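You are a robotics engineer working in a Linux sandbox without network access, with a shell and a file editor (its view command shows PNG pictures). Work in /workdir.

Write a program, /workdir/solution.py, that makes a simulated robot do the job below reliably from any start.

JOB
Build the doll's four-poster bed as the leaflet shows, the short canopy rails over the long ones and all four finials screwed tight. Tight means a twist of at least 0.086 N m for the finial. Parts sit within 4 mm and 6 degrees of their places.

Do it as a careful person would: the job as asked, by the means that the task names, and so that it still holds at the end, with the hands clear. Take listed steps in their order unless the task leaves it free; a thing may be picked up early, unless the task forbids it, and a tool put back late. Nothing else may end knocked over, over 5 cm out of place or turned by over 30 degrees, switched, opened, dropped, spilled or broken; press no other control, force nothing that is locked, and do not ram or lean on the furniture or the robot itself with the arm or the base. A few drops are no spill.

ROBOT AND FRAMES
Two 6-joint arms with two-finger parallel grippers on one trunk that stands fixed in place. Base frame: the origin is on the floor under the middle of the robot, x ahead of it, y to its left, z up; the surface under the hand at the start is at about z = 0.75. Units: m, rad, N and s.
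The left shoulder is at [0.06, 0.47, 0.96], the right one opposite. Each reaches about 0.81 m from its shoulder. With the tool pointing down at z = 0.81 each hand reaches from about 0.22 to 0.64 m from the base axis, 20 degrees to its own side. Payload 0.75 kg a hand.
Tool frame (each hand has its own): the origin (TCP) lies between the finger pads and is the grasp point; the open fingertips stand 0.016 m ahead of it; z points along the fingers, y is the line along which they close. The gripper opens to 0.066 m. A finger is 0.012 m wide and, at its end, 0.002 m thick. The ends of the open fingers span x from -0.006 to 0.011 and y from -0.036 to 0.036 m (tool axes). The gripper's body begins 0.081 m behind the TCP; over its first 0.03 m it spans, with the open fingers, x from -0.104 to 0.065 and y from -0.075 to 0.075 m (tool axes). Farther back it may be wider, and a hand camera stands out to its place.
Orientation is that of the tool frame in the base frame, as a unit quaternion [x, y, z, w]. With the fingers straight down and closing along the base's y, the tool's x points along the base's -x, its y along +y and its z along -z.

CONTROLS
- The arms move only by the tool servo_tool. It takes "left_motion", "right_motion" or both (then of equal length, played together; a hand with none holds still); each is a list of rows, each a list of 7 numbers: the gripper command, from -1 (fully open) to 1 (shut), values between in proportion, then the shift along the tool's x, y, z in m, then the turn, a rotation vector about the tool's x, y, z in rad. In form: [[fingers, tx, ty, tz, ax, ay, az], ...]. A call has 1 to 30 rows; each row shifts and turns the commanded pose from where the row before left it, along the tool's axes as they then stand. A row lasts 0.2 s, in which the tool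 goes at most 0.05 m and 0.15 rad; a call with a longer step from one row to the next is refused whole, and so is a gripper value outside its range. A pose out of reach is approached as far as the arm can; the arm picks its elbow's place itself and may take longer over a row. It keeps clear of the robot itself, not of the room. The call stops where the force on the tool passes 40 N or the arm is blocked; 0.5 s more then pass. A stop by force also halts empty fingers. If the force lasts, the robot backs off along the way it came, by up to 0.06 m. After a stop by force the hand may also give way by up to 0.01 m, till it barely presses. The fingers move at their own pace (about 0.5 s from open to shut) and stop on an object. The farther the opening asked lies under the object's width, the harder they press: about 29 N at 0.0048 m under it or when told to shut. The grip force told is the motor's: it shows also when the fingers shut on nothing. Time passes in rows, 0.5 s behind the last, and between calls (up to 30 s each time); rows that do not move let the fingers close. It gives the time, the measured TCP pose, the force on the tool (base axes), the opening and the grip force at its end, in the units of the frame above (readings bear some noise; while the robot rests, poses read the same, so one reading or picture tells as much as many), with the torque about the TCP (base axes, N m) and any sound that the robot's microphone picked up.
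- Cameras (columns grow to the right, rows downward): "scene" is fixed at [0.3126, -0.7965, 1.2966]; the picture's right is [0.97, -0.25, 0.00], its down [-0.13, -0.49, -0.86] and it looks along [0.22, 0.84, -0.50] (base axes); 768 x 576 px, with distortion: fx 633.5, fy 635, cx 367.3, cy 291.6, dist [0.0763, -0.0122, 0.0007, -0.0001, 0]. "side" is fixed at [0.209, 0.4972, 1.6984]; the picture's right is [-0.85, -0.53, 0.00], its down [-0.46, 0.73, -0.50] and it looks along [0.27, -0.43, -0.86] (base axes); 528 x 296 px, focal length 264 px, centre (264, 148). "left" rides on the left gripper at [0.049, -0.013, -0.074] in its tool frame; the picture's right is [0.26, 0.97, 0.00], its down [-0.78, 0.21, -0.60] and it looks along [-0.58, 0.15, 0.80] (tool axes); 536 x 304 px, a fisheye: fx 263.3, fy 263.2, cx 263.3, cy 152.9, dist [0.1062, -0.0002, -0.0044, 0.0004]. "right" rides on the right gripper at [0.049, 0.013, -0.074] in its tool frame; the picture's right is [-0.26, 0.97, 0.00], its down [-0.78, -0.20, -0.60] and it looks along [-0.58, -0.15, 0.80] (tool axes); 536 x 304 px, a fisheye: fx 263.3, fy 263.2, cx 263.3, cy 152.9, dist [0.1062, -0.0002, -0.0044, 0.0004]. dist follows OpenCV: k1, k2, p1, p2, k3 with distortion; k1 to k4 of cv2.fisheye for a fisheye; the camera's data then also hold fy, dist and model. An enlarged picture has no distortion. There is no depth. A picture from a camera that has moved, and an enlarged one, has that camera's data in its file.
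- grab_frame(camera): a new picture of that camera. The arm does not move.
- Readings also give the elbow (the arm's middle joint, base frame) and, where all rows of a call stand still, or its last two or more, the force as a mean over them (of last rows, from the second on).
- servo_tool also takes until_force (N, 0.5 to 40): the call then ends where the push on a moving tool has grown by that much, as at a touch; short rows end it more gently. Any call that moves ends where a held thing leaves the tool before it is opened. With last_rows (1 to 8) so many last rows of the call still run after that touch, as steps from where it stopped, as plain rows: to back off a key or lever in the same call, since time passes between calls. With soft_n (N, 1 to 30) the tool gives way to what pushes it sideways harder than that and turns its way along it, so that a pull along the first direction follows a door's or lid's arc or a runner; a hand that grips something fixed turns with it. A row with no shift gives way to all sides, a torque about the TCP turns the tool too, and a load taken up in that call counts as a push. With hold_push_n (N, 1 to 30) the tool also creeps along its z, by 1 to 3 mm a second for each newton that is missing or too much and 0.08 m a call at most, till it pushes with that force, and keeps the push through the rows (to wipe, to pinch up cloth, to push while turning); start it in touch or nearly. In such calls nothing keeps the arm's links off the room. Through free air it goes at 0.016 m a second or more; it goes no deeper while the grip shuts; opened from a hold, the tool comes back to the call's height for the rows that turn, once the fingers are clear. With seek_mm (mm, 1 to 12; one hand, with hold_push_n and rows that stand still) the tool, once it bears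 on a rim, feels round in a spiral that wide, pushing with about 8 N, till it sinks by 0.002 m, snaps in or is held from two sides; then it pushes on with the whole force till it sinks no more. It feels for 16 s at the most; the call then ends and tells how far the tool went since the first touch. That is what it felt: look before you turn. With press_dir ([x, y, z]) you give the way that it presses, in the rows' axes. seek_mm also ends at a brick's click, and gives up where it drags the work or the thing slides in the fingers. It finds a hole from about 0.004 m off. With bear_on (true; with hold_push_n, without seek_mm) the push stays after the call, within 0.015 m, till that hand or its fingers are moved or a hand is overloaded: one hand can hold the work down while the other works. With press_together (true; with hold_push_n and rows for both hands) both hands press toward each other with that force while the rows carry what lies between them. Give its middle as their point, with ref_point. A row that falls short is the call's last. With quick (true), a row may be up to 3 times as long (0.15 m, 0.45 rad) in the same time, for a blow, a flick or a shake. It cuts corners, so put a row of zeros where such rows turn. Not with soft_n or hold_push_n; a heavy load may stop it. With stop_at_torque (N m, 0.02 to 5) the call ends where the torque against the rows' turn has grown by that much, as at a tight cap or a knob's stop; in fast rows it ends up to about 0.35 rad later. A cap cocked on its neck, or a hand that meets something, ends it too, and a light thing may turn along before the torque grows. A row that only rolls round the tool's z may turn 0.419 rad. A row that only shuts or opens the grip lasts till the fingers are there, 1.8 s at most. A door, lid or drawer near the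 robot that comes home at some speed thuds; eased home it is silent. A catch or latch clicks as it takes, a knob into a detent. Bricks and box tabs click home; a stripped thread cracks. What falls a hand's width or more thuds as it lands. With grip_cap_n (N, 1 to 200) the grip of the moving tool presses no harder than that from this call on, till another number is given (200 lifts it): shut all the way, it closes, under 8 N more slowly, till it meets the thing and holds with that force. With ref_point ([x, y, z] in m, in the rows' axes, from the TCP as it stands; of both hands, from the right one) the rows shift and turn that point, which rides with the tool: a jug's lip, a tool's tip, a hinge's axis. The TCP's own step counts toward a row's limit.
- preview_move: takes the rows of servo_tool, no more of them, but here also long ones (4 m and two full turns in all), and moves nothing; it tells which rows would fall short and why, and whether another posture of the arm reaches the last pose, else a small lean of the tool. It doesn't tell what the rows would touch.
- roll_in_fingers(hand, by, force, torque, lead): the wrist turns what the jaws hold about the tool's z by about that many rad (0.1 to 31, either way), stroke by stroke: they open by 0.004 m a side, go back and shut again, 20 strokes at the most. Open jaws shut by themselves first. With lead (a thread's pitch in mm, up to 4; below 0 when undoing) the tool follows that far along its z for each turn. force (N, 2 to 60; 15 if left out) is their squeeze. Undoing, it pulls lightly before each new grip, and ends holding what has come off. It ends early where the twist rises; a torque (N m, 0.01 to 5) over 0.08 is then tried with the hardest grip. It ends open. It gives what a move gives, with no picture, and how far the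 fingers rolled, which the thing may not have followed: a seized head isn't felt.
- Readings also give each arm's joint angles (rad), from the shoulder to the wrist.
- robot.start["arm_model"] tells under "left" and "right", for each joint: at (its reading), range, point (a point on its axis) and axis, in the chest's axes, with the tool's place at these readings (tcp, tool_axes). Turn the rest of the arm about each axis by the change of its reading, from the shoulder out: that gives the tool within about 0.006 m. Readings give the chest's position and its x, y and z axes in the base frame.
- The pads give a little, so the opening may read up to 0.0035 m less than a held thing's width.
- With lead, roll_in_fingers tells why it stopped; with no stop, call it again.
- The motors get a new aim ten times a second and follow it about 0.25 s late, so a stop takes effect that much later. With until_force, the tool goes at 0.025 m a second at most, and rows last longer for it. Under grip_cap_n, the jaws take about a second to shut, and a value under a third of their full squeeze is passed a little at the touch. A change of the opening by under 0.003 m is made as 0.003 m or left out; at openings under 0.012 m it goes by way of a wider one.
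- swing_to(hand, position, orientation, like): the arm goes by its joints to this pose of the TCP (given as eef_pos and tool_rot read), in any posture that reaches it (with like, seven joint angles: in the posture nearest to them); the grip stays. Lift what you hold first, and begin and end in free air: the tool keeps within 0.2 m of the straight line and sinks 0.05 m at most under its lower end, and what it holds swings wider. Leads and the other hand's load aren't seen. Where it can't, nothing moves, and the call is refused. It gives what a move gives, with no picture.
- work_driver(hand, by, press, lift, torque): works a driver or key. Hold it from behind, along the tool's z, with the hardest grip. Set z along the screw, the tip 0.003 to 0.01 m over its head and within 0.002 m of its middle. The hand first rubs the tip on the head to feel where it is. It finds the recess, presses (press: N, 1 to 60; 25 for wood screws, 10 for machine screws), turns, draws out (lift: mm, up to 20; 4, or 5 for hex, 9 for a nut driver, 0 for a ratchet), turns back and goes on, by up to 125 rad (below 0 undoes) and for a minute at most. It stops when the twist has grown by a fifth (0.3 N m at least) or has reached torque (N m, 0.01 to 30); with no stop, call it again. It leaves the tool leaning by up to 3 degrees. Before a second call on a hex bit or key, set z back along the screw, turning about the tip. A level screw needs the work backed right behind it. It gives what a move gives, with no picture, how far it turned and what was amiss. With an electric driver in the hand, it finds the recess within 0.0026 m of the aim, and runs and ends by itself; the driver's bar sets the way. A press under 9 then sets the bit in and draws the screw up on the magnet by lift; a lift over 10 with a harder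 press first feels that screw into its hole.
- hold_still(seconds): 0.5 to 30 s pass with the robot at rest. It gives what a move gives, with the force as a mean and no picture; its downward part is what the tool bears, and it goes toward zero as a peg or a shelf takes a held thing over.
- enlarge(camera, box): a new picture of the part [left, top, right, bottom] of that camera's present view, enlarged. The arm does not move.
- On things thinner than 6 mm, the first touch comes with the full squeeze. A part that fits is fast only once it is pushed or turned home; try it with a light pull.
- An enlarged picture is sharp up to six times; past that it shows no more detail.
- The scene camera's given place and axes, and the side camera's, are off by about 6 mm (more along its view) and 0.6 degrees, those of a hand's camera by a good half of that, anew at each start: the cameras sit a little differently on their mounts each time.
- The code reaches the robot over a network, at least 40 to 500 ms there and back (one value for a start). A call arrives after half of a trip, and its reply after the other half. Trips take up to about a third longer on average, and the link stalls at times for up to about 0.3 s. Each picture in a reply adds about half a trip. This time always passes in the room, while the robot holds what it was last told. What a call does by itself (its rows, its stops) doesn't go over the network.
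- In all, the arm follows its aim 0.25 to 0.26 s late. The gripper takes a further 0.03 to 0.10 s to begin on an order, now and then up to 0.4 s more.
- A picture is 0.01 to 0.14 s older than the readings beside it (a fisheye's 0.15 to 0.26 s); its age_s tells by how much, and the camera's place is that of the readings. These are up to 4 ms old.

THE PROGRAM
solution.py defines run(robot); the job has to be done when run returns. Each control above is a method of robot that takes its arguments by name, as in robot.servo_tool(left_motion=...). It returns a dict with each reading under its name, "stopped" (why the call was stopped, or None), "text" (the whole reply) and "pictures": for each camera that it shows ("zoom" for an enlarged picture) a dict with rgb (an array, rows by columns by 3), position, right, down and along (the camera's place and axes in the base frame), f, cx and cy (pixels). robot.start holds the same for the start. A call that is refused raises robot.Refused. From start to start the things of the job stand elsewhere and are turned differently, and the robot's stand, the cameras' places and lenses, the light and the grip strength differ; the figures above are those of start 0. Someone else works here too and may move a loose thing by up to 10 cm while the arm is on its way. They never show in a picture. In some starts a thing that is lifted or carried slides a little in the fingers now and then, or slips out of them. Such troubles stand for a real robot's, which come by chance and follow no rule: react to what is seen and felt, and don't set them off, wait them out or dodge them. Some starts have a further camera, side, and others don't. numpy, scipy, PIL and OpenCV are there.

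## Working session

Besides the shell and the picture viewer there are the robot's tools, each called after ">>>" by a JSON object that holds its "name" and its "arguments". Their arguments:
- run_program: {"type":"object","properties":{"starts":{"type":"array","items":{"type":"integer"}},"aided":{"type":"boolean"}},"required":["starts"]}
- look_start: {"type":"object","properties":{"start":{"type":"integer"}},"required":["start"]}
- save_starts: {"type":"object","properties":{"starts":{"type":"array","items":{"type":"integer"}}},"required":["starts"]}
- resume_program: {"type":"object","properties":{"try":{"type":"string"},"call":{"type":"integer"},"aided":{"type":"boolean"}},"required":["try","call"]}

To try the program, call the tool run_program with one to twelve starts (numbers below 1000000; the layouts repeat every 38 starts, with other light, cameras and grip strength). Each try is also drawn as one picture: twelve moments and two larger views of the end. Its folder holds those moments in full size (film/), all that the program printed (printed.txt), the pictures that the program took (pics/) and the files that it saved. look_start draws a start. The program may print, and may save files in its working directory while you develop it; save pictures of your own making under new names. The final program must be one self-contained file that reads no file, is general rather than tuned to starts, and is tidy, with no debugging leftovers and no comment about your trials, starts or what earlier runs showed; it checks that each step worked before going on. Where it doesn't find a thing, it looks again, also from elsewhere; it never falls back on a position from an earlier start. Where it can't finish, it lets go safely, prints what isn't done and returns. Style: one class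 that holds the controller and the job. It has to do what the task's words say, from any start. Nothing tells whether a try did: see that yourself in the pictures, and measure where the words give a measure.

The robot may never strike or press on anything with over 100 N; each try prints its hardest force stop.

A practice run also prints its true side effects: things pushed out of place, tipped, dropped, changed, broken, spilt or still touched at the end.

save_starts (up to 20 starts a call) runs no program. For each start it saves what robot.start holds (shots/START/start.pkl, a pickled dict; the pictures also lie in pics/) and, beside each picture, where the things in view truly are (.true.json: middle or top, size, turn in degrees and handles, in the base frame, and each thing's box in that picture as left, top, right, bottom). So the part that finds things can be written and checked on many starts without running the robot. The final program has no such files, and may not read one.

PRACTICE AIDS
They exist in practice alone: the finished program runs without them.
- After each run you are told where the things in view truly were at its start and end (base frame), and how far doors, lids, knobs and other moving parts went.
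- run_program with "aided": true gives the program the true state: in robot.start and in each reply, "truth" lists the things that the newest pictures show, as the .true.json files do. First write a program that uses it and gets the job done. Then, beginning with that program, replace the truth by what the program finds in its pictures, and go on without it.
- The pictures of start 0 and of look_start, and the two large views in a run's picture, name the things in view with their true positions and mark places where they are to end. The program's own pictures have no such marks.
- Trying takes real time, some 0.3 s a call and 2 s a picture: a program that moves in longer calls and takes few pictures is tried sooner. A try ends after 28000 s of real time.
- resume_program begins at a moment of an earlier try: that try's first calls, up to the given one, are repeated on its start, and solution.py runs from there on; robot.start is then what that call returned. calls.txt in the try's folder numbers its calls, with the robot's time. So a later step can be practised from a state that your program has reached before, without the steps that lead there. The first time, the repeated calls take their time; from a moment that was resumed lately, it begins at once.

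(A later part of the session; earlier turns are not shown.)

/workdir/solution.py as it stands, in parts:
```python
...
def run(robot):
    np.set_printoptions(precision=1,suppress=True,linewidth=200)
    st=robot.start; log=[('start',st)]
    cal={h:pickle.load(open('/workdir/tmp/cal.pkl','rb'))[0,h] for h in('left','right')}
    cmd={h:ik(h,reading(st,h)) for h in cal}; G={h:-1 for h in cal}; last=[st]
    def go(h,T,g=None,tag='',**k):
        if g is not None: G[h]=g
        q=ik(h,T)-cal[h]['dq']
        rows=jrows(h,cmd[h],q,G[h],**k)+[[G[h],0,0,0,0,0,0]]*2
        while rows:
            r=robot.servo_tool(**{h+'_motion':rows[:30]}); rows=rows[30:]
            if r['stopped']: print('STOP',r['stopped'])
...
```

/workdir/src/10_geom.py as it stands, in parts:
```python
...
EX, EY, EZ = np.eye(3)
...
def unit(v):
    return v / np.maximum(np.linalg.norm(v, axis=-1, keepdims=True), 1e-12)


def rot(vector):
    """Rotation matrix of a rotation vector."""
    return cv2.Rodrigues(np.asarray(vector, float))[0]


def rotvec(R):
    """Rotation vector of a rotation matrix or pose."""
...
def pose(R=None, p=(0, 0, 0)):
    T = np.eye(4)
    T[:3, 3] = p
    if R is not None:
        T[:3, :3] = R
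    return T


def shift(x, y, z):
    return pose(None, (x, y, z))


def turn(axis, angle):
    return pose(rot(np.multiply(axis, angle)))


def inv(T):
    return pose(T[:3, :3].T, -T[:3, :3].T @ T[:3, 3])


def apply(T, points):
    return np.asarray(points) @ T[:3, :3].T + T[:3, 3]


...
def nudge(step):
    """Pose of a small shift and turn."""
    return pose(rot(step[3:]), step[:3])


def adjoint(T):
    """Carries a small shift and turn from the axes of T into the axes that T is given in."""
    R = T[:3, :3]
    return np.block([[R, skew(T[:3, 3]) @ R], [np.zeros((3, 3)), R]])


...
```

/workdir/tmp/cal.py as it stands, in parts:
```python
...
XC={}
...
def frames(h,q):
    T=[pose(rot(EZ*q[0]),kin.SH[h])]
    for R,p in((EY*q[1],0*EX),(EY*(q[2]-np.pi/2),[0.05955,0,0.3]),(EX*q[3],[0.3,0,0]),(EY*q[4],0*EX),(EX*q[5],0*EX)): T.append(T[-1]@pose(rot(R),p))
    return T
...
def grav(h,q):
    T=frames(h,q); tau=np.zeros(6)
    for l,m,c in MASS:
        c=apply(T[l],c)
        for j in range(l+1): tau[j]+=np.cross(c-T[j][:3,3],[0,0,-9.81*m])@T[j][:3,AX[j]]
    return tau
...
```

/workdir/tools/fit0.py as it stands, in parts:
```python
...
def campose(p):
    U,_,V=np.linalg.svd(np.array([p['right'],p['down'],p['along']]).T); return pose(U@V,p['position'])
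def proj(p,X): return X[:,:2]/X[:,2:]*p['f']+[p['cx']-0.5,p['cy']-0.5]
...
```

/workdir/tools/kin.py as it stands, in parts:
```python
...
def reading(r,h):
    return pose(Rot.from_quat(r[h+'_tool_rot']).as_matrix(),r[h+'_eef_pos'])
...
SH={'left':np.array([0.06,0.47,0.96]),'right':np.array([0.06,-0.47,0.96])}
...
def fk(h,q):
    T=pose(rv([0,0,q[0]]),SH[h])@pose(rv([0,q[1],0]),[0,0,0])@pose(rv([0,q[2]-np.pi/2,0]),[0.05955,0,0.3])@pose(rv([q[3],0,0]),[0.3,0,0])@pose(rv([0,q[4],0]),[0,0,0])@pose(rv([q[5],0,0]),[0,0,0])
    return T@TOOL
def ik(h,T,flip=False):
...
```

View /workdir/tmp/a.png

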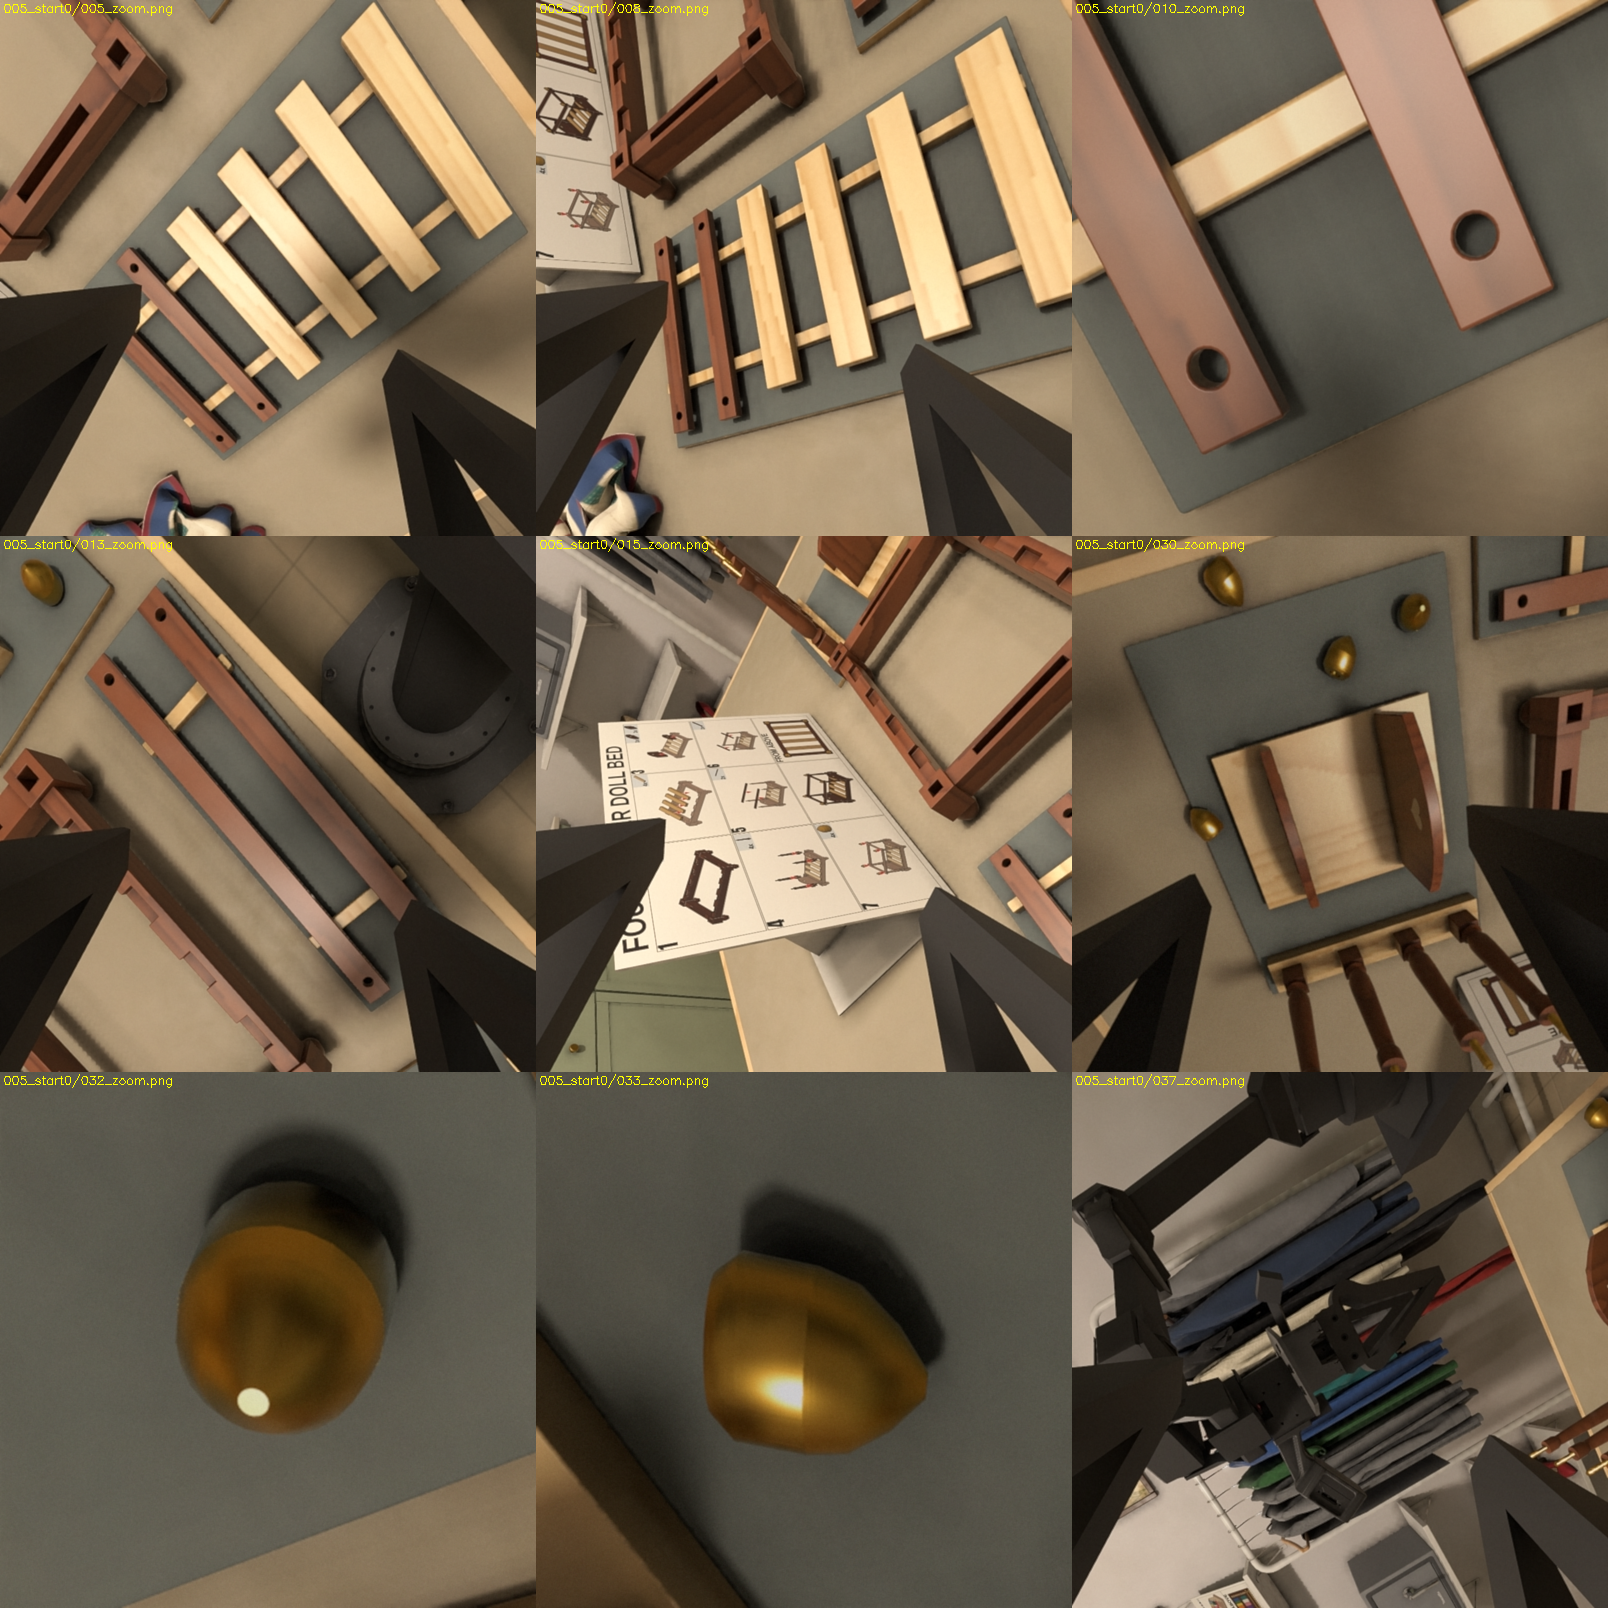

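View /workdir/tmp/b.png

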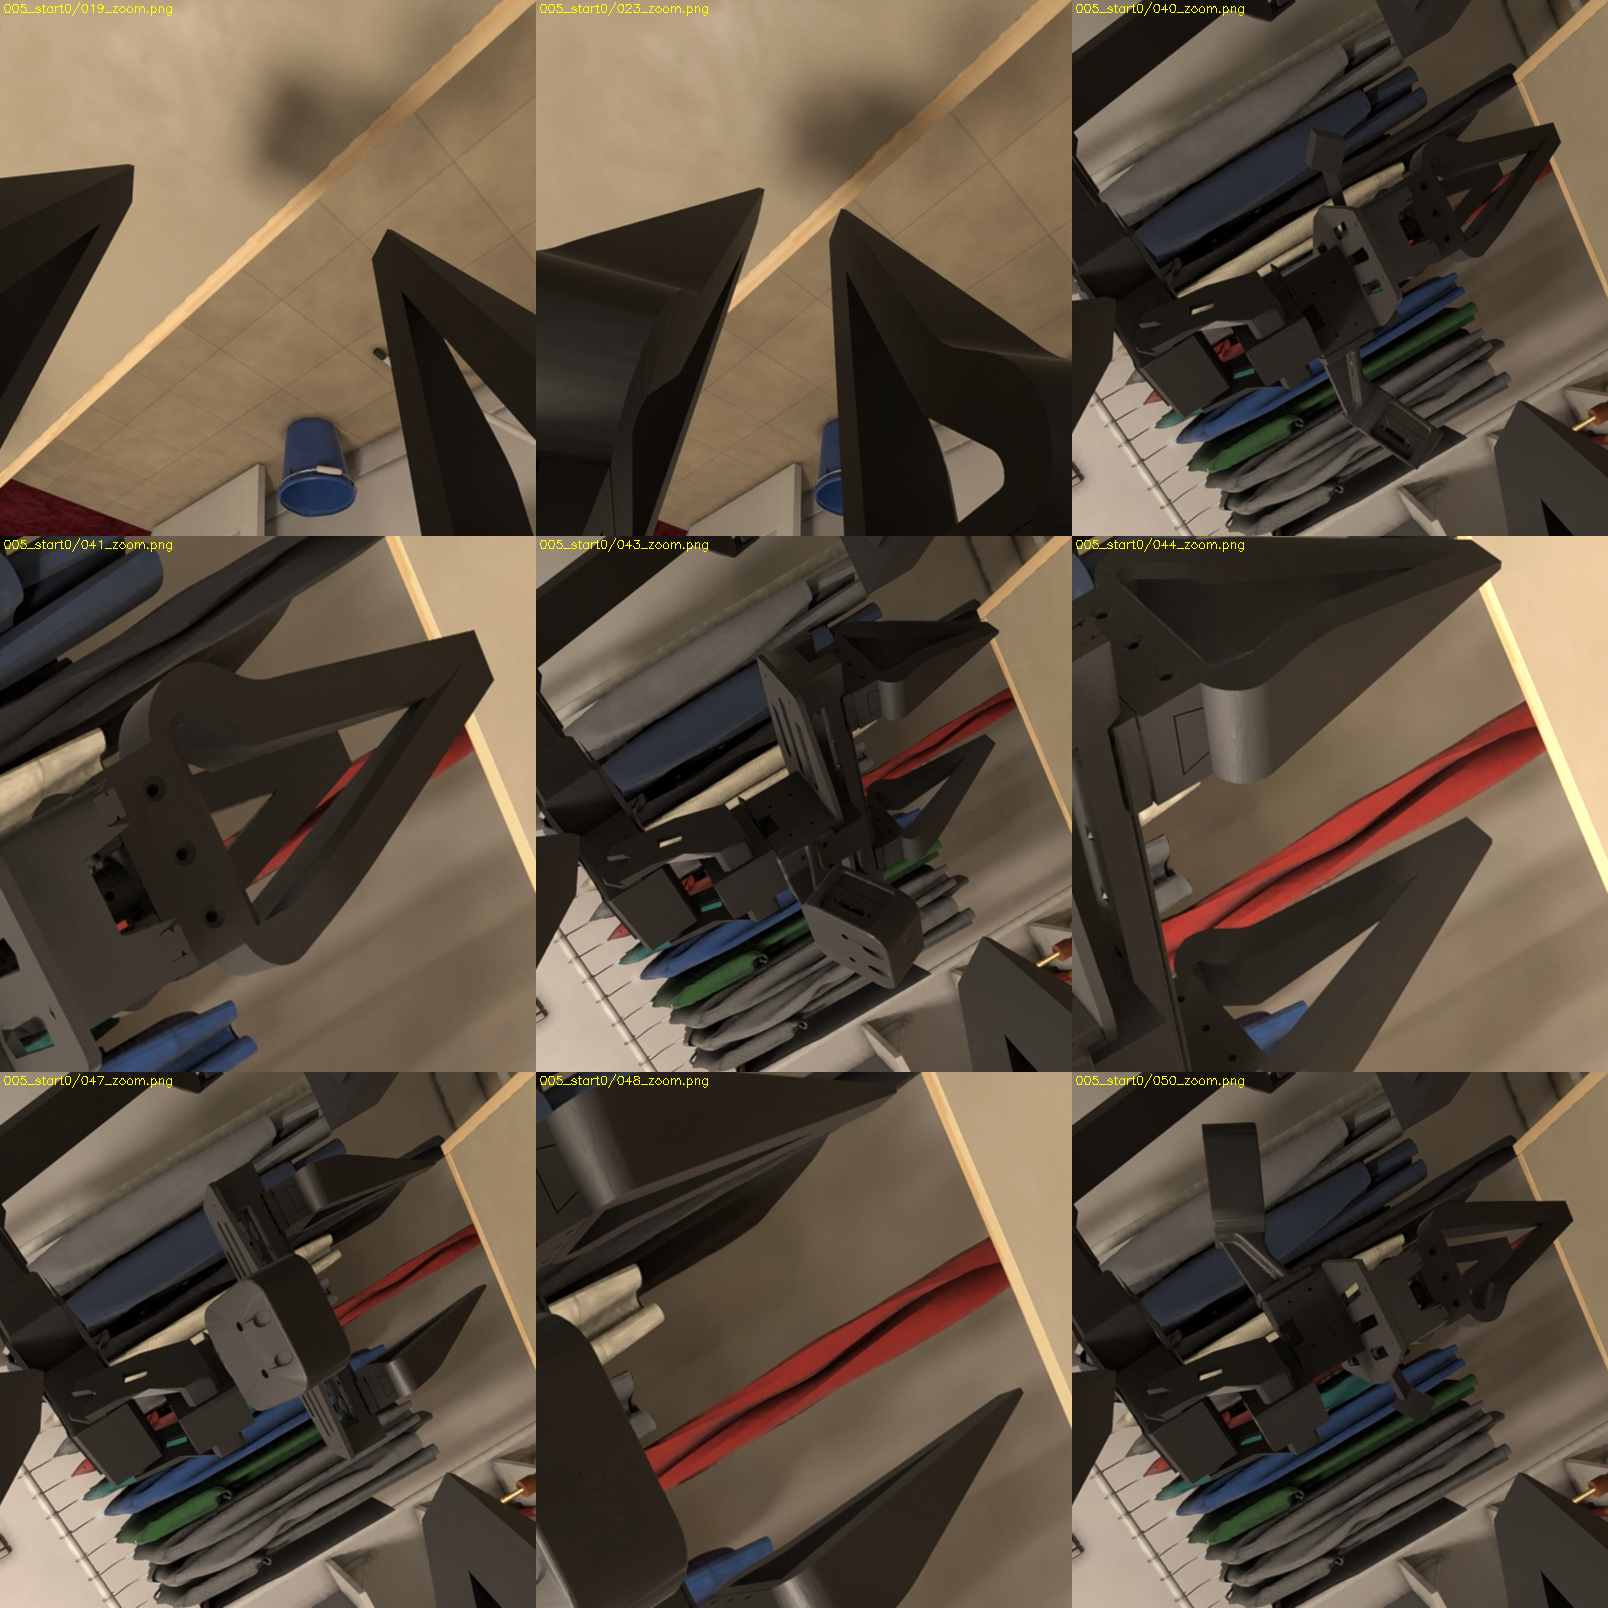

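```bash
cd /workdir && export OMP_NUM_THREADS=1; cat > tmp/cal2.py <<'EOF'
import sys; sys.path.insert(0,'tmp')
from cal import *
out={}
for s in(0,1,5,9):
    W=[v for v in V if v['s']==s and v['q']>0.68]
    Q=[kin.ik(v['h'],campose(v['p'])@inv(XC[v['h']])) for v in W]
    def res(x):
        F=W[0]['F']@nudge(np.r_[x[0],x[1],0,0,0,x[2]]); out=[]
        for v,q in zip(W,Q):
            h=v['h']; y=x[3:15] if h=='left' else x[15:27]
            C=kin.fk(h,q+y[:6])@XC[h]@nudge(y[6:])
            E=inv(F)@C@v['T']@shift(0,0,0.05); out.append(np.r_[(E[:3,3]-[0,0,.05])/0.0003,rotvec(E)/0.002])
        return np.r_[np.ravel(out),np.repeat(x/np.r_[.0003,.0003,.005,([.05]*6+[.004]*3+[.006]*3)*2]/3,9)]
    r=least_squares(res,np.zeros(27),loss='soft_l1',x_scale=0.001); R=r.fun[:-27*9].reshape(-1,6)*[.3,.3,.3,2,2,2]
    print(s,len(W),np.sqrt((R**2).mean(0)),r.x*1e3)
    for h,y in(('left',r.x[3:15]),('right',r.x[15:])): out[s,h]=dict(dq=y[:6],X=XC[h]@nudge(y[6:]),XC=XC[h],F=W[0]['F']@nudge(np.r_[r.x[0],r.x[1],0,0,0,r.x[2]]))
pickle.dump(out,open('tmp/cal.pkl','wb'))
EOF
python3 tmp/cal2.py | tail -4
cat > tmp/surv.py <<'EOF'
import sys; sys.path.insert(0,'tools')
from fit0 import *
np.set_printoptions(precision=1,suppress=True,linewidth=220)
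cal=pickle.load(open('tmp/cal.pkl','rb')); log=[e for e in pickle.load(open('runs/005_start0/log.pkl','rb')) if e[0]=='pic']
def hand(i,h): return kin.fk(h,kin.ik(h,kin.reading(log[i][3],h))+cal[0,h]['dq'])
def pic(i): return log[i][4]['pictures']['zoom']
def cam(i):
    h=log[i][1]
    return hand(i,h)@cal[0,h]['X'] if h!='scene' else campose(pic(i))
def ray(i,u,F,k=1,tile=536):
    p=pic(i); C=inv(F)@cam(i); u=np.array(u)%tile*k
    return C[:3,3]*1e3,unit(C[:3,:3]@[(u[0]-p['cx'])/p['f'],(u[1]-p['cy'])/p['f'],1])
def back(i,U,F,ax,val,**k):
    out=[]
    for u in U:
        o,d=ray(i,u,F,**k); out.append(o+d*(val-o[ax])/d[ax])
    return ' '.join(str(o) for o in out)
def tri(*R):
    A=sum(np.eye(3)-np.outer(d,d) for o,d in R); b=sum((np.eye(3)-np.outer(d,d))@o for o,d in R); return np.linalg.solve(A,b)
EOF
cat > tmp/t.py <<'EOF'
import sys; sys.path.insert(0,'tmp')
from surv import *
F=pose(rot(EZ*np.radians(-94)),[0.468,0.351,0.75])
print('slats',back(0,[(341,38),(375,2),(513,212),(481,238),(166,229),(321,363)],F,2,26))
print('tray',back(0,[(527,230),(224,460)],F,2,8),back(1,[(1005,15),(677,443)],F,2,8),back(2,[(1184,513)],F,2,8))
print('batten',back(0,[(183,420),(190,428),(329,111),(338,124),(414,220),(423,233)],F,2,16),back(2,[(1172,168),(1196,216)],F,2,16))
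print('hole',back(2,[(1450,235),(1500,235),(1475,209),(1475,262),(1461,330),(1554,287)],F,2,24))
F=pose(rot(EZ*np.radians(-94)),[0.3305,0.042,0.75])
print('tray2',back(3,[(163,577),(84,675),(374,1011)],F,2,8),'batten',back(3,[(223,654),(233,663),(141,749),(150,757),(308,941),(315,948),(398,866),(406,873)],F,2,16),'rail',back(3,[(159,585),(86,669),(374,1003)],F,2,24))
F=pose(rot(EZ*np.radians(-90)),[0.45,-0.255,0.75])
print('tray3',back(9,[(1124,649),(1444,552)],F,2,8),'rack',back(9,[(1210,757),(1427,692),(1267,909)],F,2,21),'prack',back(9,[(1267,964),(1476,900)],F,2,25))
F=np.eye(4)
print('leaf',back(4,[(956,898),(812,713)],F,2,752),back(4,[(839,1015)],F,2,752),back(1,[(641,273)],F,2,752))
import json
p=json.load(open('runs/002_start0/pics/001_zoom.json')); C=campose(p)
sr=lambda u:(C[:3,3]*1e3,unit(C[:3,:3]@[(u[0]-p['cx'])/p['f'],(u[1]-p['cy'])/p['f'],1]))
print(tri(ray(4,(615,969),F),sr((307,23))),tri(ray(4,(598,723),F),sr((644,209))),tri(ray(4,(954,896),F),sr((120,349))))
print('table edge',back(9,[(1073,567),(1200,538)],F,2,750),back(3,[(160,537),(535,923)],F,2,750),back(5,[(530,5),(3,485)],F,2,750))
H=hand(13,'right'); print('cam in hand',(inv(H)@cam(13))[:3,3]*1e3)
print('d405',back(13,[(1417,468),(1441,430),(1366,388),(1352,418),(1318,365),(1356,349)],H,1,21),'\nsmallcam',back(13,[(1313,129),(1346,137),(1335,173),(1305,162),(1337,205)],H,1,20))
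print('rail',back(13,[(1316,213),(1340,206),(1400,315),(1368,325)],H,1,75),'\nmotor',back(13,[(1280,285),(1318,365),(1265,392),(1190,408),(1140,335),(1215,275)],H,1,25))
print('finger',back(14,[(475,631),(493,680),(292,960),(200,662),(262,681)],H,1,33), 'outer',back(14,[(165,690),(275,963),(120,755),(205,975),(25,815),(130,1020)],H,1,52))
H=hand(17,'right'); print('cam in hand',(inv(H)@cam(17))[:3,3]*1e3)
print('side',back(17,[(487,1286),(412,1398),(400,1355),(296,1170),(318,1212),(425,1150)],H,0,-28),back(17,[(205,1188),(247,1165),(347,1460),(385,1440)],H,0,-30),back(17,[(205,1315),(252,1410),(305,1258),(350,1362)],H,0,-95))
for a,b in[((133,166),(764,189)),((128,164),(759,188)),((132,201),(758,226)),((387,229),(841,209)),((372,259),(829,239)),((393,231),(847,210))]:
    oa,ob=[log[i][3]['left_opening']*500*(1 if a[0]>300 else -1) for i in(5,7)]
    print(oa,ob,tri(ray(5,a,hand(5,'left')@shift(0,oa/1e3,0)),ray(7,b,hand(7,'left')@shift(0,ob/1e3,0))))
print([log[i][3]['left_opening'] for i in range(5,9)])
print('L finger inner edges',back(5,[(2,424)],hand(5,'left')@shift(0,-.033,0),1,0),back(5,[(421,535)],hand(5,'left')@shift(0,.033,0),1,0))
H=hand(25,'right'); F=pose(H[:3,:3]@rot(EY*0.8)@np.diag([-1,1,-1]),H[:3,3]); print(F[:3,:3],(inv(F)@cam(25))[:3,3]*1e3)
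EOF
python3 tmp/t.py
```

```text
0 32 [0.35 0.36 0.47 2.87 3.15 0.97] [ -0.04  -1.82  10.97  20.14  -3.79   0.87 -44.63  26.23 -29.82   1.87  -2.74   1.01  -5.19  -3.24  -3.21   7.27   0.82   2.05 -23.47   9.23  -3.02  -0.28   2.22  -1.89   4.17   1.93   1.41]
1 33 [0.26 0.29 0.44 2.69 2.47 1.4 ] [ -8.42   0.72  19.51  15.14   2.85  -2.17   8.28  40.47  21.93  -1.96   1.18   7.46  -4.69  -1.59  -0.52  -2.42  -1.26  -0.6   52.39 -33.59  16.42  -0.25  -0.67   0.35   5.12   1.45   1.4 ]
5 35 [0.2  0.22 0.35 3.34 3.05 1.56] [  0.85   0.86   5.62  -0.8    1.05  -3.     0.03  -2.71  42.67  -1.02  -1.58   1.65   0.05  -2.25  -0.78  13.     2.07  -1.33 -41.2   -2.91  19.3   -6.3   -3.54   1.24  -4.61   1.25   2.07]
9 34 [0.48 0.35 0.5  3.06 3.4  1.51] [ -0.48   0.65   4.77 -31.01   4.24  -4.26  78.58   1.17  21.54   3.35  -1.26   2.52  -3.99   3.08   2.2    5.01   6.12  -4.85 -25.64  16.97  35.91  -2.98  -1.08  -8.02   1.16  -2.9   -1.09]
slats [  80.9 -132.    26. ] [  80.5 -158.2   26. ] [ -80.3 -159.8   26. ] [ -81.2 -134.7   26. ] [80.1 40.9 26. ] [-83.1  14.6  26. ]
tray [-102.  -167.2    8. ] [-106.8  160.5    8. ] [ 101.9 -164.6    8. ] [-102.8  161.6    8. ] [-107.1  161.     8. ]
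batten [-47.  157.4  16. ] [-57.5 158.   16. ] [  56.7 -103.4   16. ] [  46.3 -103.3   16. ] [ -41.  -107.6   16. ] [ -52.9 -107.6   16. ] [-47.7 128.6  16. ] [-56.9 128.5  16. ]
hole [-79.8  87.1  24. ] [-83.5  79.3  24. ] [-77.8  81.5  24. ] [-85.8  85.   24. ] [-95.4  91.9  24. ] [-95.5  74.2  24. ]
tray2 [160.9 -43.3   8. ] [162.   39.4   8. ] [-158.8   36.2    8. ] batten [ 95.5 -41.6  16. ] [ 87.  -42.9  16. ] [94.6 40.8 16. ] [86.3 39.6 16. ] [-85.1  38.4  16. ] [-92.3  37.8  16. ] [-83.7 -42.5  16. ] [-90.8 -43.6  16. ] rail [148.9 -37.8  24. ] [152.5  32.2  24. ] [-148.6   29.1   24. ]
tray3 [ 116.6 -144.8    8. ] [-111.3 -146.6    8. ] rack [ 86.8 -68.   21. ] [-82.6 -67.8  21. ] [87.4 62.3 21. ] prack [105.4 114.6  25. ] [-104.   116.8   25. ]
leaf [658.3 243.5 752. ] [ 668.4 -163.7  752. ] [850.  254.9 752. ] [656.9 249.7 752. ]
[ 797.3  257.1 1016.6] [ 814.4 -153.5 1014.2] [652.9 246.6 760.7]
table edge [ 257.4 -382.6  750. ] [ 260.7 -300.4  750. ] [ 259.8 -137.2  750. ] [253.8 224.1 750. ] [301.  650.4 750. ] [893.1 655.  750. ]
cam in hand [  -3.5  342.3 -160. ]
d405 [-112.1   21.  -117.8] [-100.4   21.   -96.5] [ -59.7   21.  -121.2] [ -69.8   21.  -135.3] [ -36.7   21.  -137.2] [ -39.5   21.  -116. ] 
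smallcam [ 60.9  20.  -83.8] [ 50.4  20.  -71.4] [ 39.  20. -84.] [ 50.1  20.  -94.4] [ 25.8  20.  -90.3]
rail [  22.3   75.  -111.3] [  19.9   75.  -101.3] [-30.5  75.  -99.9] [ -27.3   75.  -114. ] 
motor [   6.9   25.  -134.4] [ -36.3   25.  -137.4] [ -34.4   25.  -167.7] [ -22.2   25.  -204.3] [  20.1   25.  -205.8] [  26.3   25.  -159.4]
finger [ 6.9 33.  16.9] [-2.7 33.  16.5] [-29.5  33.  -42.2] [ 27.6  33.  -34.1] [ 18.9  33.  -24.8] outer [ 24.6  52.  -49.6] [-26.8  52.  -52.6] [ 19.   52.  -61.9] [-22.1  52.  -65.4] [ 18.5  52.  -82. ] [-22.3  52.  -81.7]
cam in hand [-341.9    0.5 -164.3]
side [-28.  -33.1   1.6] [-28.  -62.6 -56.8] [-28.  -40.5 -52.8] [-28.   57.9 -59.5] [-28.   37.4 -58.7] [-28.   36.6  -0.3] [ -30.    70.7 -101.2] [-30.   69.9 -79.3] [ -30.   -72.7 -101.7] [-30.  -73.9 -79.5] [ -95.    18.9 -136.6] [ -95.   -20.5 -138.7] [-95.   18.  -93.2] [-95.  -24.  -95.7]
-32.95 -10.0 [ 8.7  0.1 16.6]
-32.95 -10.0 [ 8.7 -1.1 16.8]
-32.95 -10.0 [-0.4  0.7 15.1]
32.95 10.0 [ 7.9  0.4 17.7]
32.95 10.0 [-0.9 -0.2 16.2]
32.95 10.0 [ 8.3  1.8 16.9]
[0.0659, 0.043, 0.02, 0.0]
L finger inner edges [ -3.5   0.  -43.2] [-14.4   0.  -46.3]
[[ 0.7 -0.7 -0. ]
 [ 0.7  0.7 -0. ]
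 [ 0.   0.   1. ]] [127.4 135.3 -30.3]
```

```bash
cd /workdir && export OMP_NUM_THREADS=1; cat > tmp/cal3.py <<'EOF'
import sys; sys.path.insert(0,'tmp')
from cal import *
GR=dict(dq=[.05]*6,cam=[.004]*3+[.006]*3,base=[.01]*3,tilt=[.01]*2,link=[.003]*2,grav=[.01]*5,gain=[.01]*6,lash=[.003]*6,tool=[.004]*3+[.03]*3)
def model(h,v,q,g,P):
    z=lambda k:P.get(k,np.zeros(len(GR[k])))
    qq=q+z('dq')+np.r_[0,z('grav')*(g[1:]-[5,3,0,0.3,0])]+z('gain')*(q-[0,0.3,1.2,0,1,0])+z('lash')*np.tanh((v['cmd']-q+[0,0.008,0.002,0,0,0])/0.004)
    T=kin.fk(h,qq)
    if 'link' in P:
        F=frames(h,qq); T[:3,3]+=F[1][:3,2]*P['link'][0]+F[2][:3,0]*P['link'][1]
    return shift(*kin.SH[h])@nudge(np.r_[z('base'),z('tilt'),0])@shift(*-kin.SH[h])@T@nudge(z('tool'))@XC[h]@nudge(z('cam'))
def run(groups,show=False):
  RES=[]; out={}
  for s in(0,1,5,9):
    for h in('left','right'):
      W=[v for v in V if v['s']==s and v['q']>0.68 and v['h']==h]
      Q=[kin.ik(h,campose(v['p'])@inv(XC[h])) for v in W]; G=[grav(h,q) for q in Q]
      sig=np.concatenate([[.005]]+[GR[k] for k in groups]); cuts=np.cumsum([1]+[len(GR[k]) for k in groups])
      A=adjoint(shift(0,0,-.05))
      Ws=[np.linalg.cholesky(np.linalg.inv(A@np.linalg.inv(v['H'])@A.T*0.6+np.diag([.00015]*3+[.001]*3)**2)).T for v in W]
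      def res(x,raw=False):
        P=dict(zip(groups,np.split(x*sig,cuts)[1:])); F=W[0]['F']@turn(EZ,x[0]*sig[0]); o=[]
        for v,q,g,w in zip(W,Q,G,Ws):
            E=shift(0,0,-.05)@inv(F)@model(h,v,q,g,P)@v['T']@shift(0,0,0.05); e=np.r_[E[:3,3],rotvec(E)]; o.append(e if raw else w@e)
        return (np.array(o),P,F) if raw else np.r_[np.ravel(o),x]
      r=least_squares(res,np.zeros(len(sig)),max_nfev=4); R,P,F=res(r.x,True); RES.append((R,r.cost*2)); out[s,h]=P,F
      if show: print(s,h,*[k+str(v*1e3) for k,v in P.items()])
  print(groups,np.sqrt((np.vstack([a for a,b in RES])**2).mean(0))*1e3,np.array([b for a,b in RES]))
  return out
b=['dq','cam']
run(b); o=run(b+['base'],True); pickle.dump(o,open('tmp/cal3.pkl','wb'))
for k in('tilt','link','grav','gain','lash','tool'): run(b+['base',k])
EOF
time python3 tmp/cal3.py | tail -16
```

```text
['dq', 'cam'] [0.58 0.53 0.71 4.37 4.62 1.3 ] [ 695.32  623.66 1782.96 3929.89  502.12  218.54  341.22 1008.02]
0 left dq[ 10.26  -3.02   2.62 -44.95  25.6  -29.33] cam[ 2.09 -2.44  0.84 -4.57 -3.65 -3.54] base[6.6  3.87 1.02]
0 right dq[ -2.07   0.3    4.74 -23.06   8.9   -2.22] cam[-0.38  2.35 -2.28  4.18  2.21  1.66] base[-2.13  4.83  0.68]
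1 left dq[-3.62  3.1  -2.36  8.21 40.49 21.81] cam[-2.01  1.22  7.61 -4.43 -1.46 -0.41] base[8.27 0.33 0.12]
1 right dq[-19.75   0.07  -3.48  51.84 -33.84  17.5 ] cam[-0.07 -0.94  1.    5.28  1.37  1.34] base[-10.08  -1.02  -0.05]
5 left dq[-3.89  2.05 -3.92  0.23 -2.73 44.28] cam[-0.74 -1.87  1.91 -0.22 -2.29 -0.8 ] base[-0.18  2.3   0.59]
5 right dq[  5.94   1.37   0.55 -41.49  -2.6   17.59] cam[-6.34 -2.99  0.63 -3.92  0.88  1.86] base[-4.36  4.94 -0.1 ]
9 left dq[-32.38   1.49  -2.11  78.95   1.54  23.49] cam[ 3.58 -0.87  1.94 -4.06  3.03  2.17] base[ 1.86  0.11 -1.34]
9 right dq[ -1.27   3.27  -0.24 -25.1   17.44  34.57] cam[-2.87 -0.72 -9.04  0.78 -3.19 -1.34] base[-0.71  4.51 -0.45]
['dq', 'cam', 'base'] [0.27 0.28 0.38 3.29 2.39 1.04] [346.53 454.05 210.01 216.37 366.6  163.94 273.08 530.64]
['dq', 'cam', 'base', 'tilt'] [0.21 0.2  0.3  1.74 1.78 0.97] [126.54 105.98 166.05 195.26 110.67  79.07 138.78 204.96]
['dq', 'cam', 'base', 'link'] [0.26 0.27 0.38 3.26 2.39 1.04] [333.51 450.99 201.63 208.3  327.6  163.06 269.95 527.27]
['dq', 'cam', 'base', 'grav'] [0.24 0.28 0.33 2.81 2.31 1.12] [222.06 427.66 139.19 190.3  313.97 157.81 154.96 465.61]
['dq', 'cam', 'base', 'gain'] [0.24 0.27 0.34 2.85 2.26 1.25] [255.95 422.7  147.05 197.32 284.43 155.17 174.38 494.6 ]
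['dq', 'cam', 'base', 'lash'] [0.27 0.27 0.36 3.06 2.3  1.07] [324.15 414.08 147.37 209.55 360.   157.9  220.81 484.15]
['dq', 'cam', 'base', 'tool'] [0.27 0.28 0.38 3.29 2.39 1.04] [344.75 452.99 207.45 215.47 366.01 161.73 271.72 527.41]
real	0m11.601s
user	0m11.377s
sys	0m0.139s
```

```bash
cd /workdir && export OMP_NUM_THREADS=1; sed -i '/^run(b); /,$d' tmp/cal3.py; cat >> tmp/cal3.py <<'EOF'
if __name__=='__main__':
  b+=['base','tilt']; o=run(b,True); pickle.dump(o,open('tmp/cal3.pkl','wb'))
  for k in('link','grav','gain','lash','tool'):
    o=run(b+[k])
    if k in('grav','lash'): print(np.array([v[0][k] for v in o.values()]).T*1e3)
EOF
python3 tmp/cal3.py | tail -25
```

```text
0 left dq[  9.03   7.07   0.64 -45.35  25.27 -31.03] cam[ 1.83 -2.15  0.38 -4.29 -3.52 -3.43] base[ 6.42  4.51 -0.05] tilt[-3.97 -8.62]
0 right dq[  1.08   5.93   3.4  -19.71   8.86   2.03] cam[-0.7   2.07 -2.45  3.7   3.08  2.42] base[-0.96  3.21  0.56] tilt[-2.57 -9.69]
1 left dq[-3.51 -2.21 -1.52  8.5  40.77 21.93] cam[-1.97  1.21  7.92 -4.07 -1.56 -0.49] base[8.33 0.06 0.71] tilt[3.43 3.42]
1 right dq[-19.96   4.33  -3.94  51.63 -34.34  17.1 ] cam[-0.06 -0.9   0.89  5.31  1.26  1.25] base[-10.41  -1.06  -0.25] tilt[ 2.64 -2.75]
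5 left dq[-4.99 13.4  -5.76 -0.29 -3.33 42.95] cam[-0.85 -1.14  1.3   0.9  -2.66 -1.09] base[-0.65  2.7  -0.55] tilt[ -2.25 -10.95]
5 right dq[  7.11   0.6    0.01 -40.83  -2.62  19.33] cam[-6.31 -3.11  0.93 -3.81  1.24  2.15] base[-4.11  4.41  0.39] tilt[-3.21 -1.74]
9 left dq[-32.08  -5.82  -1.05  78.99   1.97  24.12] cam[ 3.84 -1.06  2.39 -3.83  2.47  1.73] base[ 2.16 -0.22 -0.12] tilt[4.47 5.92]
9 right dq[  0.7    5.86   0.36 -22.93  16.21  37.48] cam[-2.8  -1.   -8.71  0.51 -2.97 -1.13] base[-0.34  3.63 -0.1 ] tilt[-2.64 -7.2 ]
['dq', 'cam', 'base', 'tilt'] [0.21 0.2  0.3  1.74 1.78 0.97] [126.54 105.98 166.05 195.26 110.67  79.07 138.78 204.96]
['dq', 'cam', 'base', 'tilt', 'link'] [0.2  0.2  0.3  1.74 1.78 0.96] [125.88 102.83 158.97 191.51 109.05  78.92 128.49 203.67]
['dq', 'cam', 'base', 'tilt', 'grav'] [0.19 0.2  0.28 1.75 1.74 0.96] [120.54 101.35 137.87 179.41 108.3   77.03 126.36 189.53]
[[ 0.1  -0.04 -0.07  0.08 -0.03  0.02  0.02 -0.08]
 [ 2.21 -0.95  1.08 -2.48 -0.53 -0.39 -2.84 -2.46]
 [ 1.13  2.37  6.07  1.05  1.23 -0.69  1.64  2.21]
 [-0.08  2.51  1.59  2.84  0.76 -0.41  3.8   2.57]
 [-0.04 -1.37 -5.02 -4.36 -1.97 -4.54 -2.64  1.53]]
['dq', 'cam', 'base', 'tilt', 'gain'] [0.19 0.2  0.29 1.68 1.74 1.03] [114.88 102.3  145.26 188.26 105.96  77.04 130.63 194.95]
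['dq', 'cam', 'base', 'tilt', 'lash'] [0.19 0.2  0.27 1.71 1.76 0.98] [114.65 104.84 128.47 192.69 109.35  75.68 121.69 175.38]
[[-0.35  0.08  0.01 -0.1   0.02  0.13  0.14 -0.12]
 [-0.09 -0.   -0.03  0.09 -0.05 -0.02 -0.09 -0.4 ]
 [-0.22  0.04  0.19  0.03 -0.1   1.61  0.39 -0.06]
 [-0.32 -0.13 -0.94 -0.   -0.08  0.02 -0.1  -0.4 ]
 [-3.67 -0.73 -0.53 -0.62  0.12 -0.9  -1.17  3.11]
 [ 0.3   0.03 -0.04 -0.12 -0.13 -0.18  0.24 -0.26]]
['dq', 'cam', 'base', 'tilt', 'tool'] [0.21 0.2  0.3  1.74 1.78 0.97] [124.97 104.82 163.42 194.38 110.15  76.79 137.44 201.95]
```

```bash
cd /workdir && export OMP_NUM_THREADS=1; cat >> tmp/surv.py <<'EOF'
C3=pickle.load(open('tmp/cal3.pkl','rb'))
def hand(i,h):
    P=C3[0,h][0]
    return shift(*kin.SH[h])@nudge(np.r_[P['base'],P['tilt'],0])@shift(*-kin.SH[h])@kin.fk(h,kin.ik(h,kin.reading(log[i][3],h))+P['dq'])
for h in('left','right'): cal[0,h]['X']=cal[0,h]['XC']@nudge(C3[0,h][0]['cam'])
def ortho(i,F,xr,yr,k=6,grid=10):
    "rectify picture i on the xy plane of F (mm ranges)"
    p=pic(i); T=inv(cam(i))@F
    x=(np.arange((xr[1]-xr[0])*k)+.5)/k+xr[0]; y=yr[1]-(np.arange((yr[1]-yr[0])*k)+.5)/k
    X,Y=np.meshgrid(x,y); U=proj(p,apply(T,np.c_[X.ravel(),Y.ravel(),0*X.ravel()]*MM)).reshape(*X.shape,2).astype(np.float32)
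    im=cv2.remap(p['rgb'][...,::-1],U[...,0],U[...,1],cv2.INTER_CUBIC); im=(255*(im/255)**0.7).astype(np.uint8); g=im.copy()
    for v in range(-(-xr[0]//grid)*grid,xr[1],grid): u=int((v-xr[0])*k); g[:,u]=(255,255,0); cv2.putText(im,str(v),(u+1,10),0,0.35,(0,255,255))
    for v in range(-(-yr[0]//grid)*grid+grid*(yr[0]%grid==0),yr[1],grid): u=int((yr[1]-v)*k); g[u]=(255,255,0); cv2.putText(im,str(v),(1,u-1),0,0.35,(0,255,255))
    return cv2.addWeighted(im,0.7,g,0.3,0)
EOF
python3 tmp/t.py | head -12; cat > tmp/t2.py <<'EOF'
import sys; sys.path.insert(0,'tmp')
from surv import *
H=hand(26,'right'); F=pose(H[:3,:3]@rot(EY*0.8)@np.diag([-1,1,-1]),H[:3,3])@shift(0,0,-0.158)
e=(inv(F)@cam(26))[:3,3]; n=unit(e*[1,1,0]); G=F@pose(np.c_[EZ,np.cross(n,EZ),n])
a=ortho(26,G,(-10,200),(-22,22),7); b=np.hstack([ortho(24,G,(-10,60),(-22,22),7),ortho(25,G,(60,200),(-22,22),7)])
H=hand(29,'right'); G=pose(H[:3,:3]@rot(EY*0.1)@np.diag([-1,1,-1]),H[:3,3])@shift(0,0.004,-0.053)@turn(EX,np.pi/2)
c=ortho(29,G,(-70,70),(-6,74),7)
o,d=ray(11,(808,1353),np.eye(4)); P=(o+d*(768.5-o[2])/d[2])*MM; o2,d2=ray(11,(925,1380),np.eye(4)); ax=unit((o2+d2*(766-o2[2])/d2[2])*MM-P); n=-unit(d-ax*(d@ax)); print(ax,d@ax)
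f=ortho(11,pose(np.c_[ax,np.cross(n,ax),n],P-ax*0.012),(-4,31),(-20,20),14,5)
cv2.imwrite('tmp/a.png',np.vstack([a,b,np.hstack([c,f])]))
EOF
python3 tmp/t2.py
```

```text
slats [  80.3 -127.8   26. ] [  79.8 -154.1   26. ] [ -81.4 -153.9   26. ] [ -82.1 -128.8   26. ] [81.2 45.5 26. ] [-82.5  20.6  26. ]
tray [-103. -161.    8.] [-104.6  166.5    8. ] [ 103.4 -160.8    8. ] [-100.4  168.1    8. ] [-104.8  167.2    8. ]
batten [-45. 163.  16.] [-55.4 163.7  16. ] [ 56.4 -98.9  16. ] [ 45.9 -98.7  16. ] [ -41.5 -102.1   16. ] [ -53.5 -101.9   16. ] [-45.7 134.4  16. ] [-54.9 134.4  16. ]
hole [-78.3  93.2  24. ] [-82.1  85.4  24. ] [-76.3  87.6  24. ] [-84.3  91.1  24. ] [-93.8  98.1  24. ] [-94.   80.5  24. ]
tray2 [157.9 -42.8   8. ] [159.9  39.7   8. ] [-160.4   39.7    8. ] batten [ 92.8 -40.5  16. ] [ 84.3 -41.7  16. ] [92.6 41.7 16. ] [84.4 40.6 16. ] [-86.7  41.1  16. ] [-93.9  40.6  16. ] [-86.1 -39.7  16. ] [-93.2 -40.7  16. ] rail [146.1 -37.2  24. ] [150.3  32.6  24. ] [-150.3   32.5   24. ]
tray3 [ 114.1 -146.4    8. ] [-114.7 -145.4    8. ] rack [ 85.1 -68.9  21. ] [-85.  -66.7  21. ] [87.2 62.1 21. ] prack [106.  114.5  25. ] [-104.5  119.2   25. ]
leaf [662.2 240.  752. ] [ 669.1 -173.6  752. ] [854.  249.8 752. ] [663.5 244.6 752. ]
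[ 797.8  257.5 1017.4] [ 813.6 -155.2 1016.4] [654.3 244.8 762.3]
table edge [ 255.5 -379.5  750. ] [ 259.9 -297.1  750. ] [ 260.3 -134.1  750. ] [257.7 226.6 750. ] [309.9 649.8 750. ] [898.1 648.6 750. ]
cam in hand [  -4.   341.3 -161.7]
d405 [-112.4   21.  -117.3] [-100.6   21.   -96.2] [ -60.2   21.  -121. ] [ -70.2   21.  -135. ] [ -37.2   21.  -137.1] [ -40.   21. -116.] 
smallcam [ 60.4  20.  -84.3] [ 50.   20.  -71.8] [ 38.5  20.  -84.4] [ 49.6  20.  -94.9] [ 25.4  20.  -90.6]
[-0.7  0.7 -0.2] -0.13417762744213615
```

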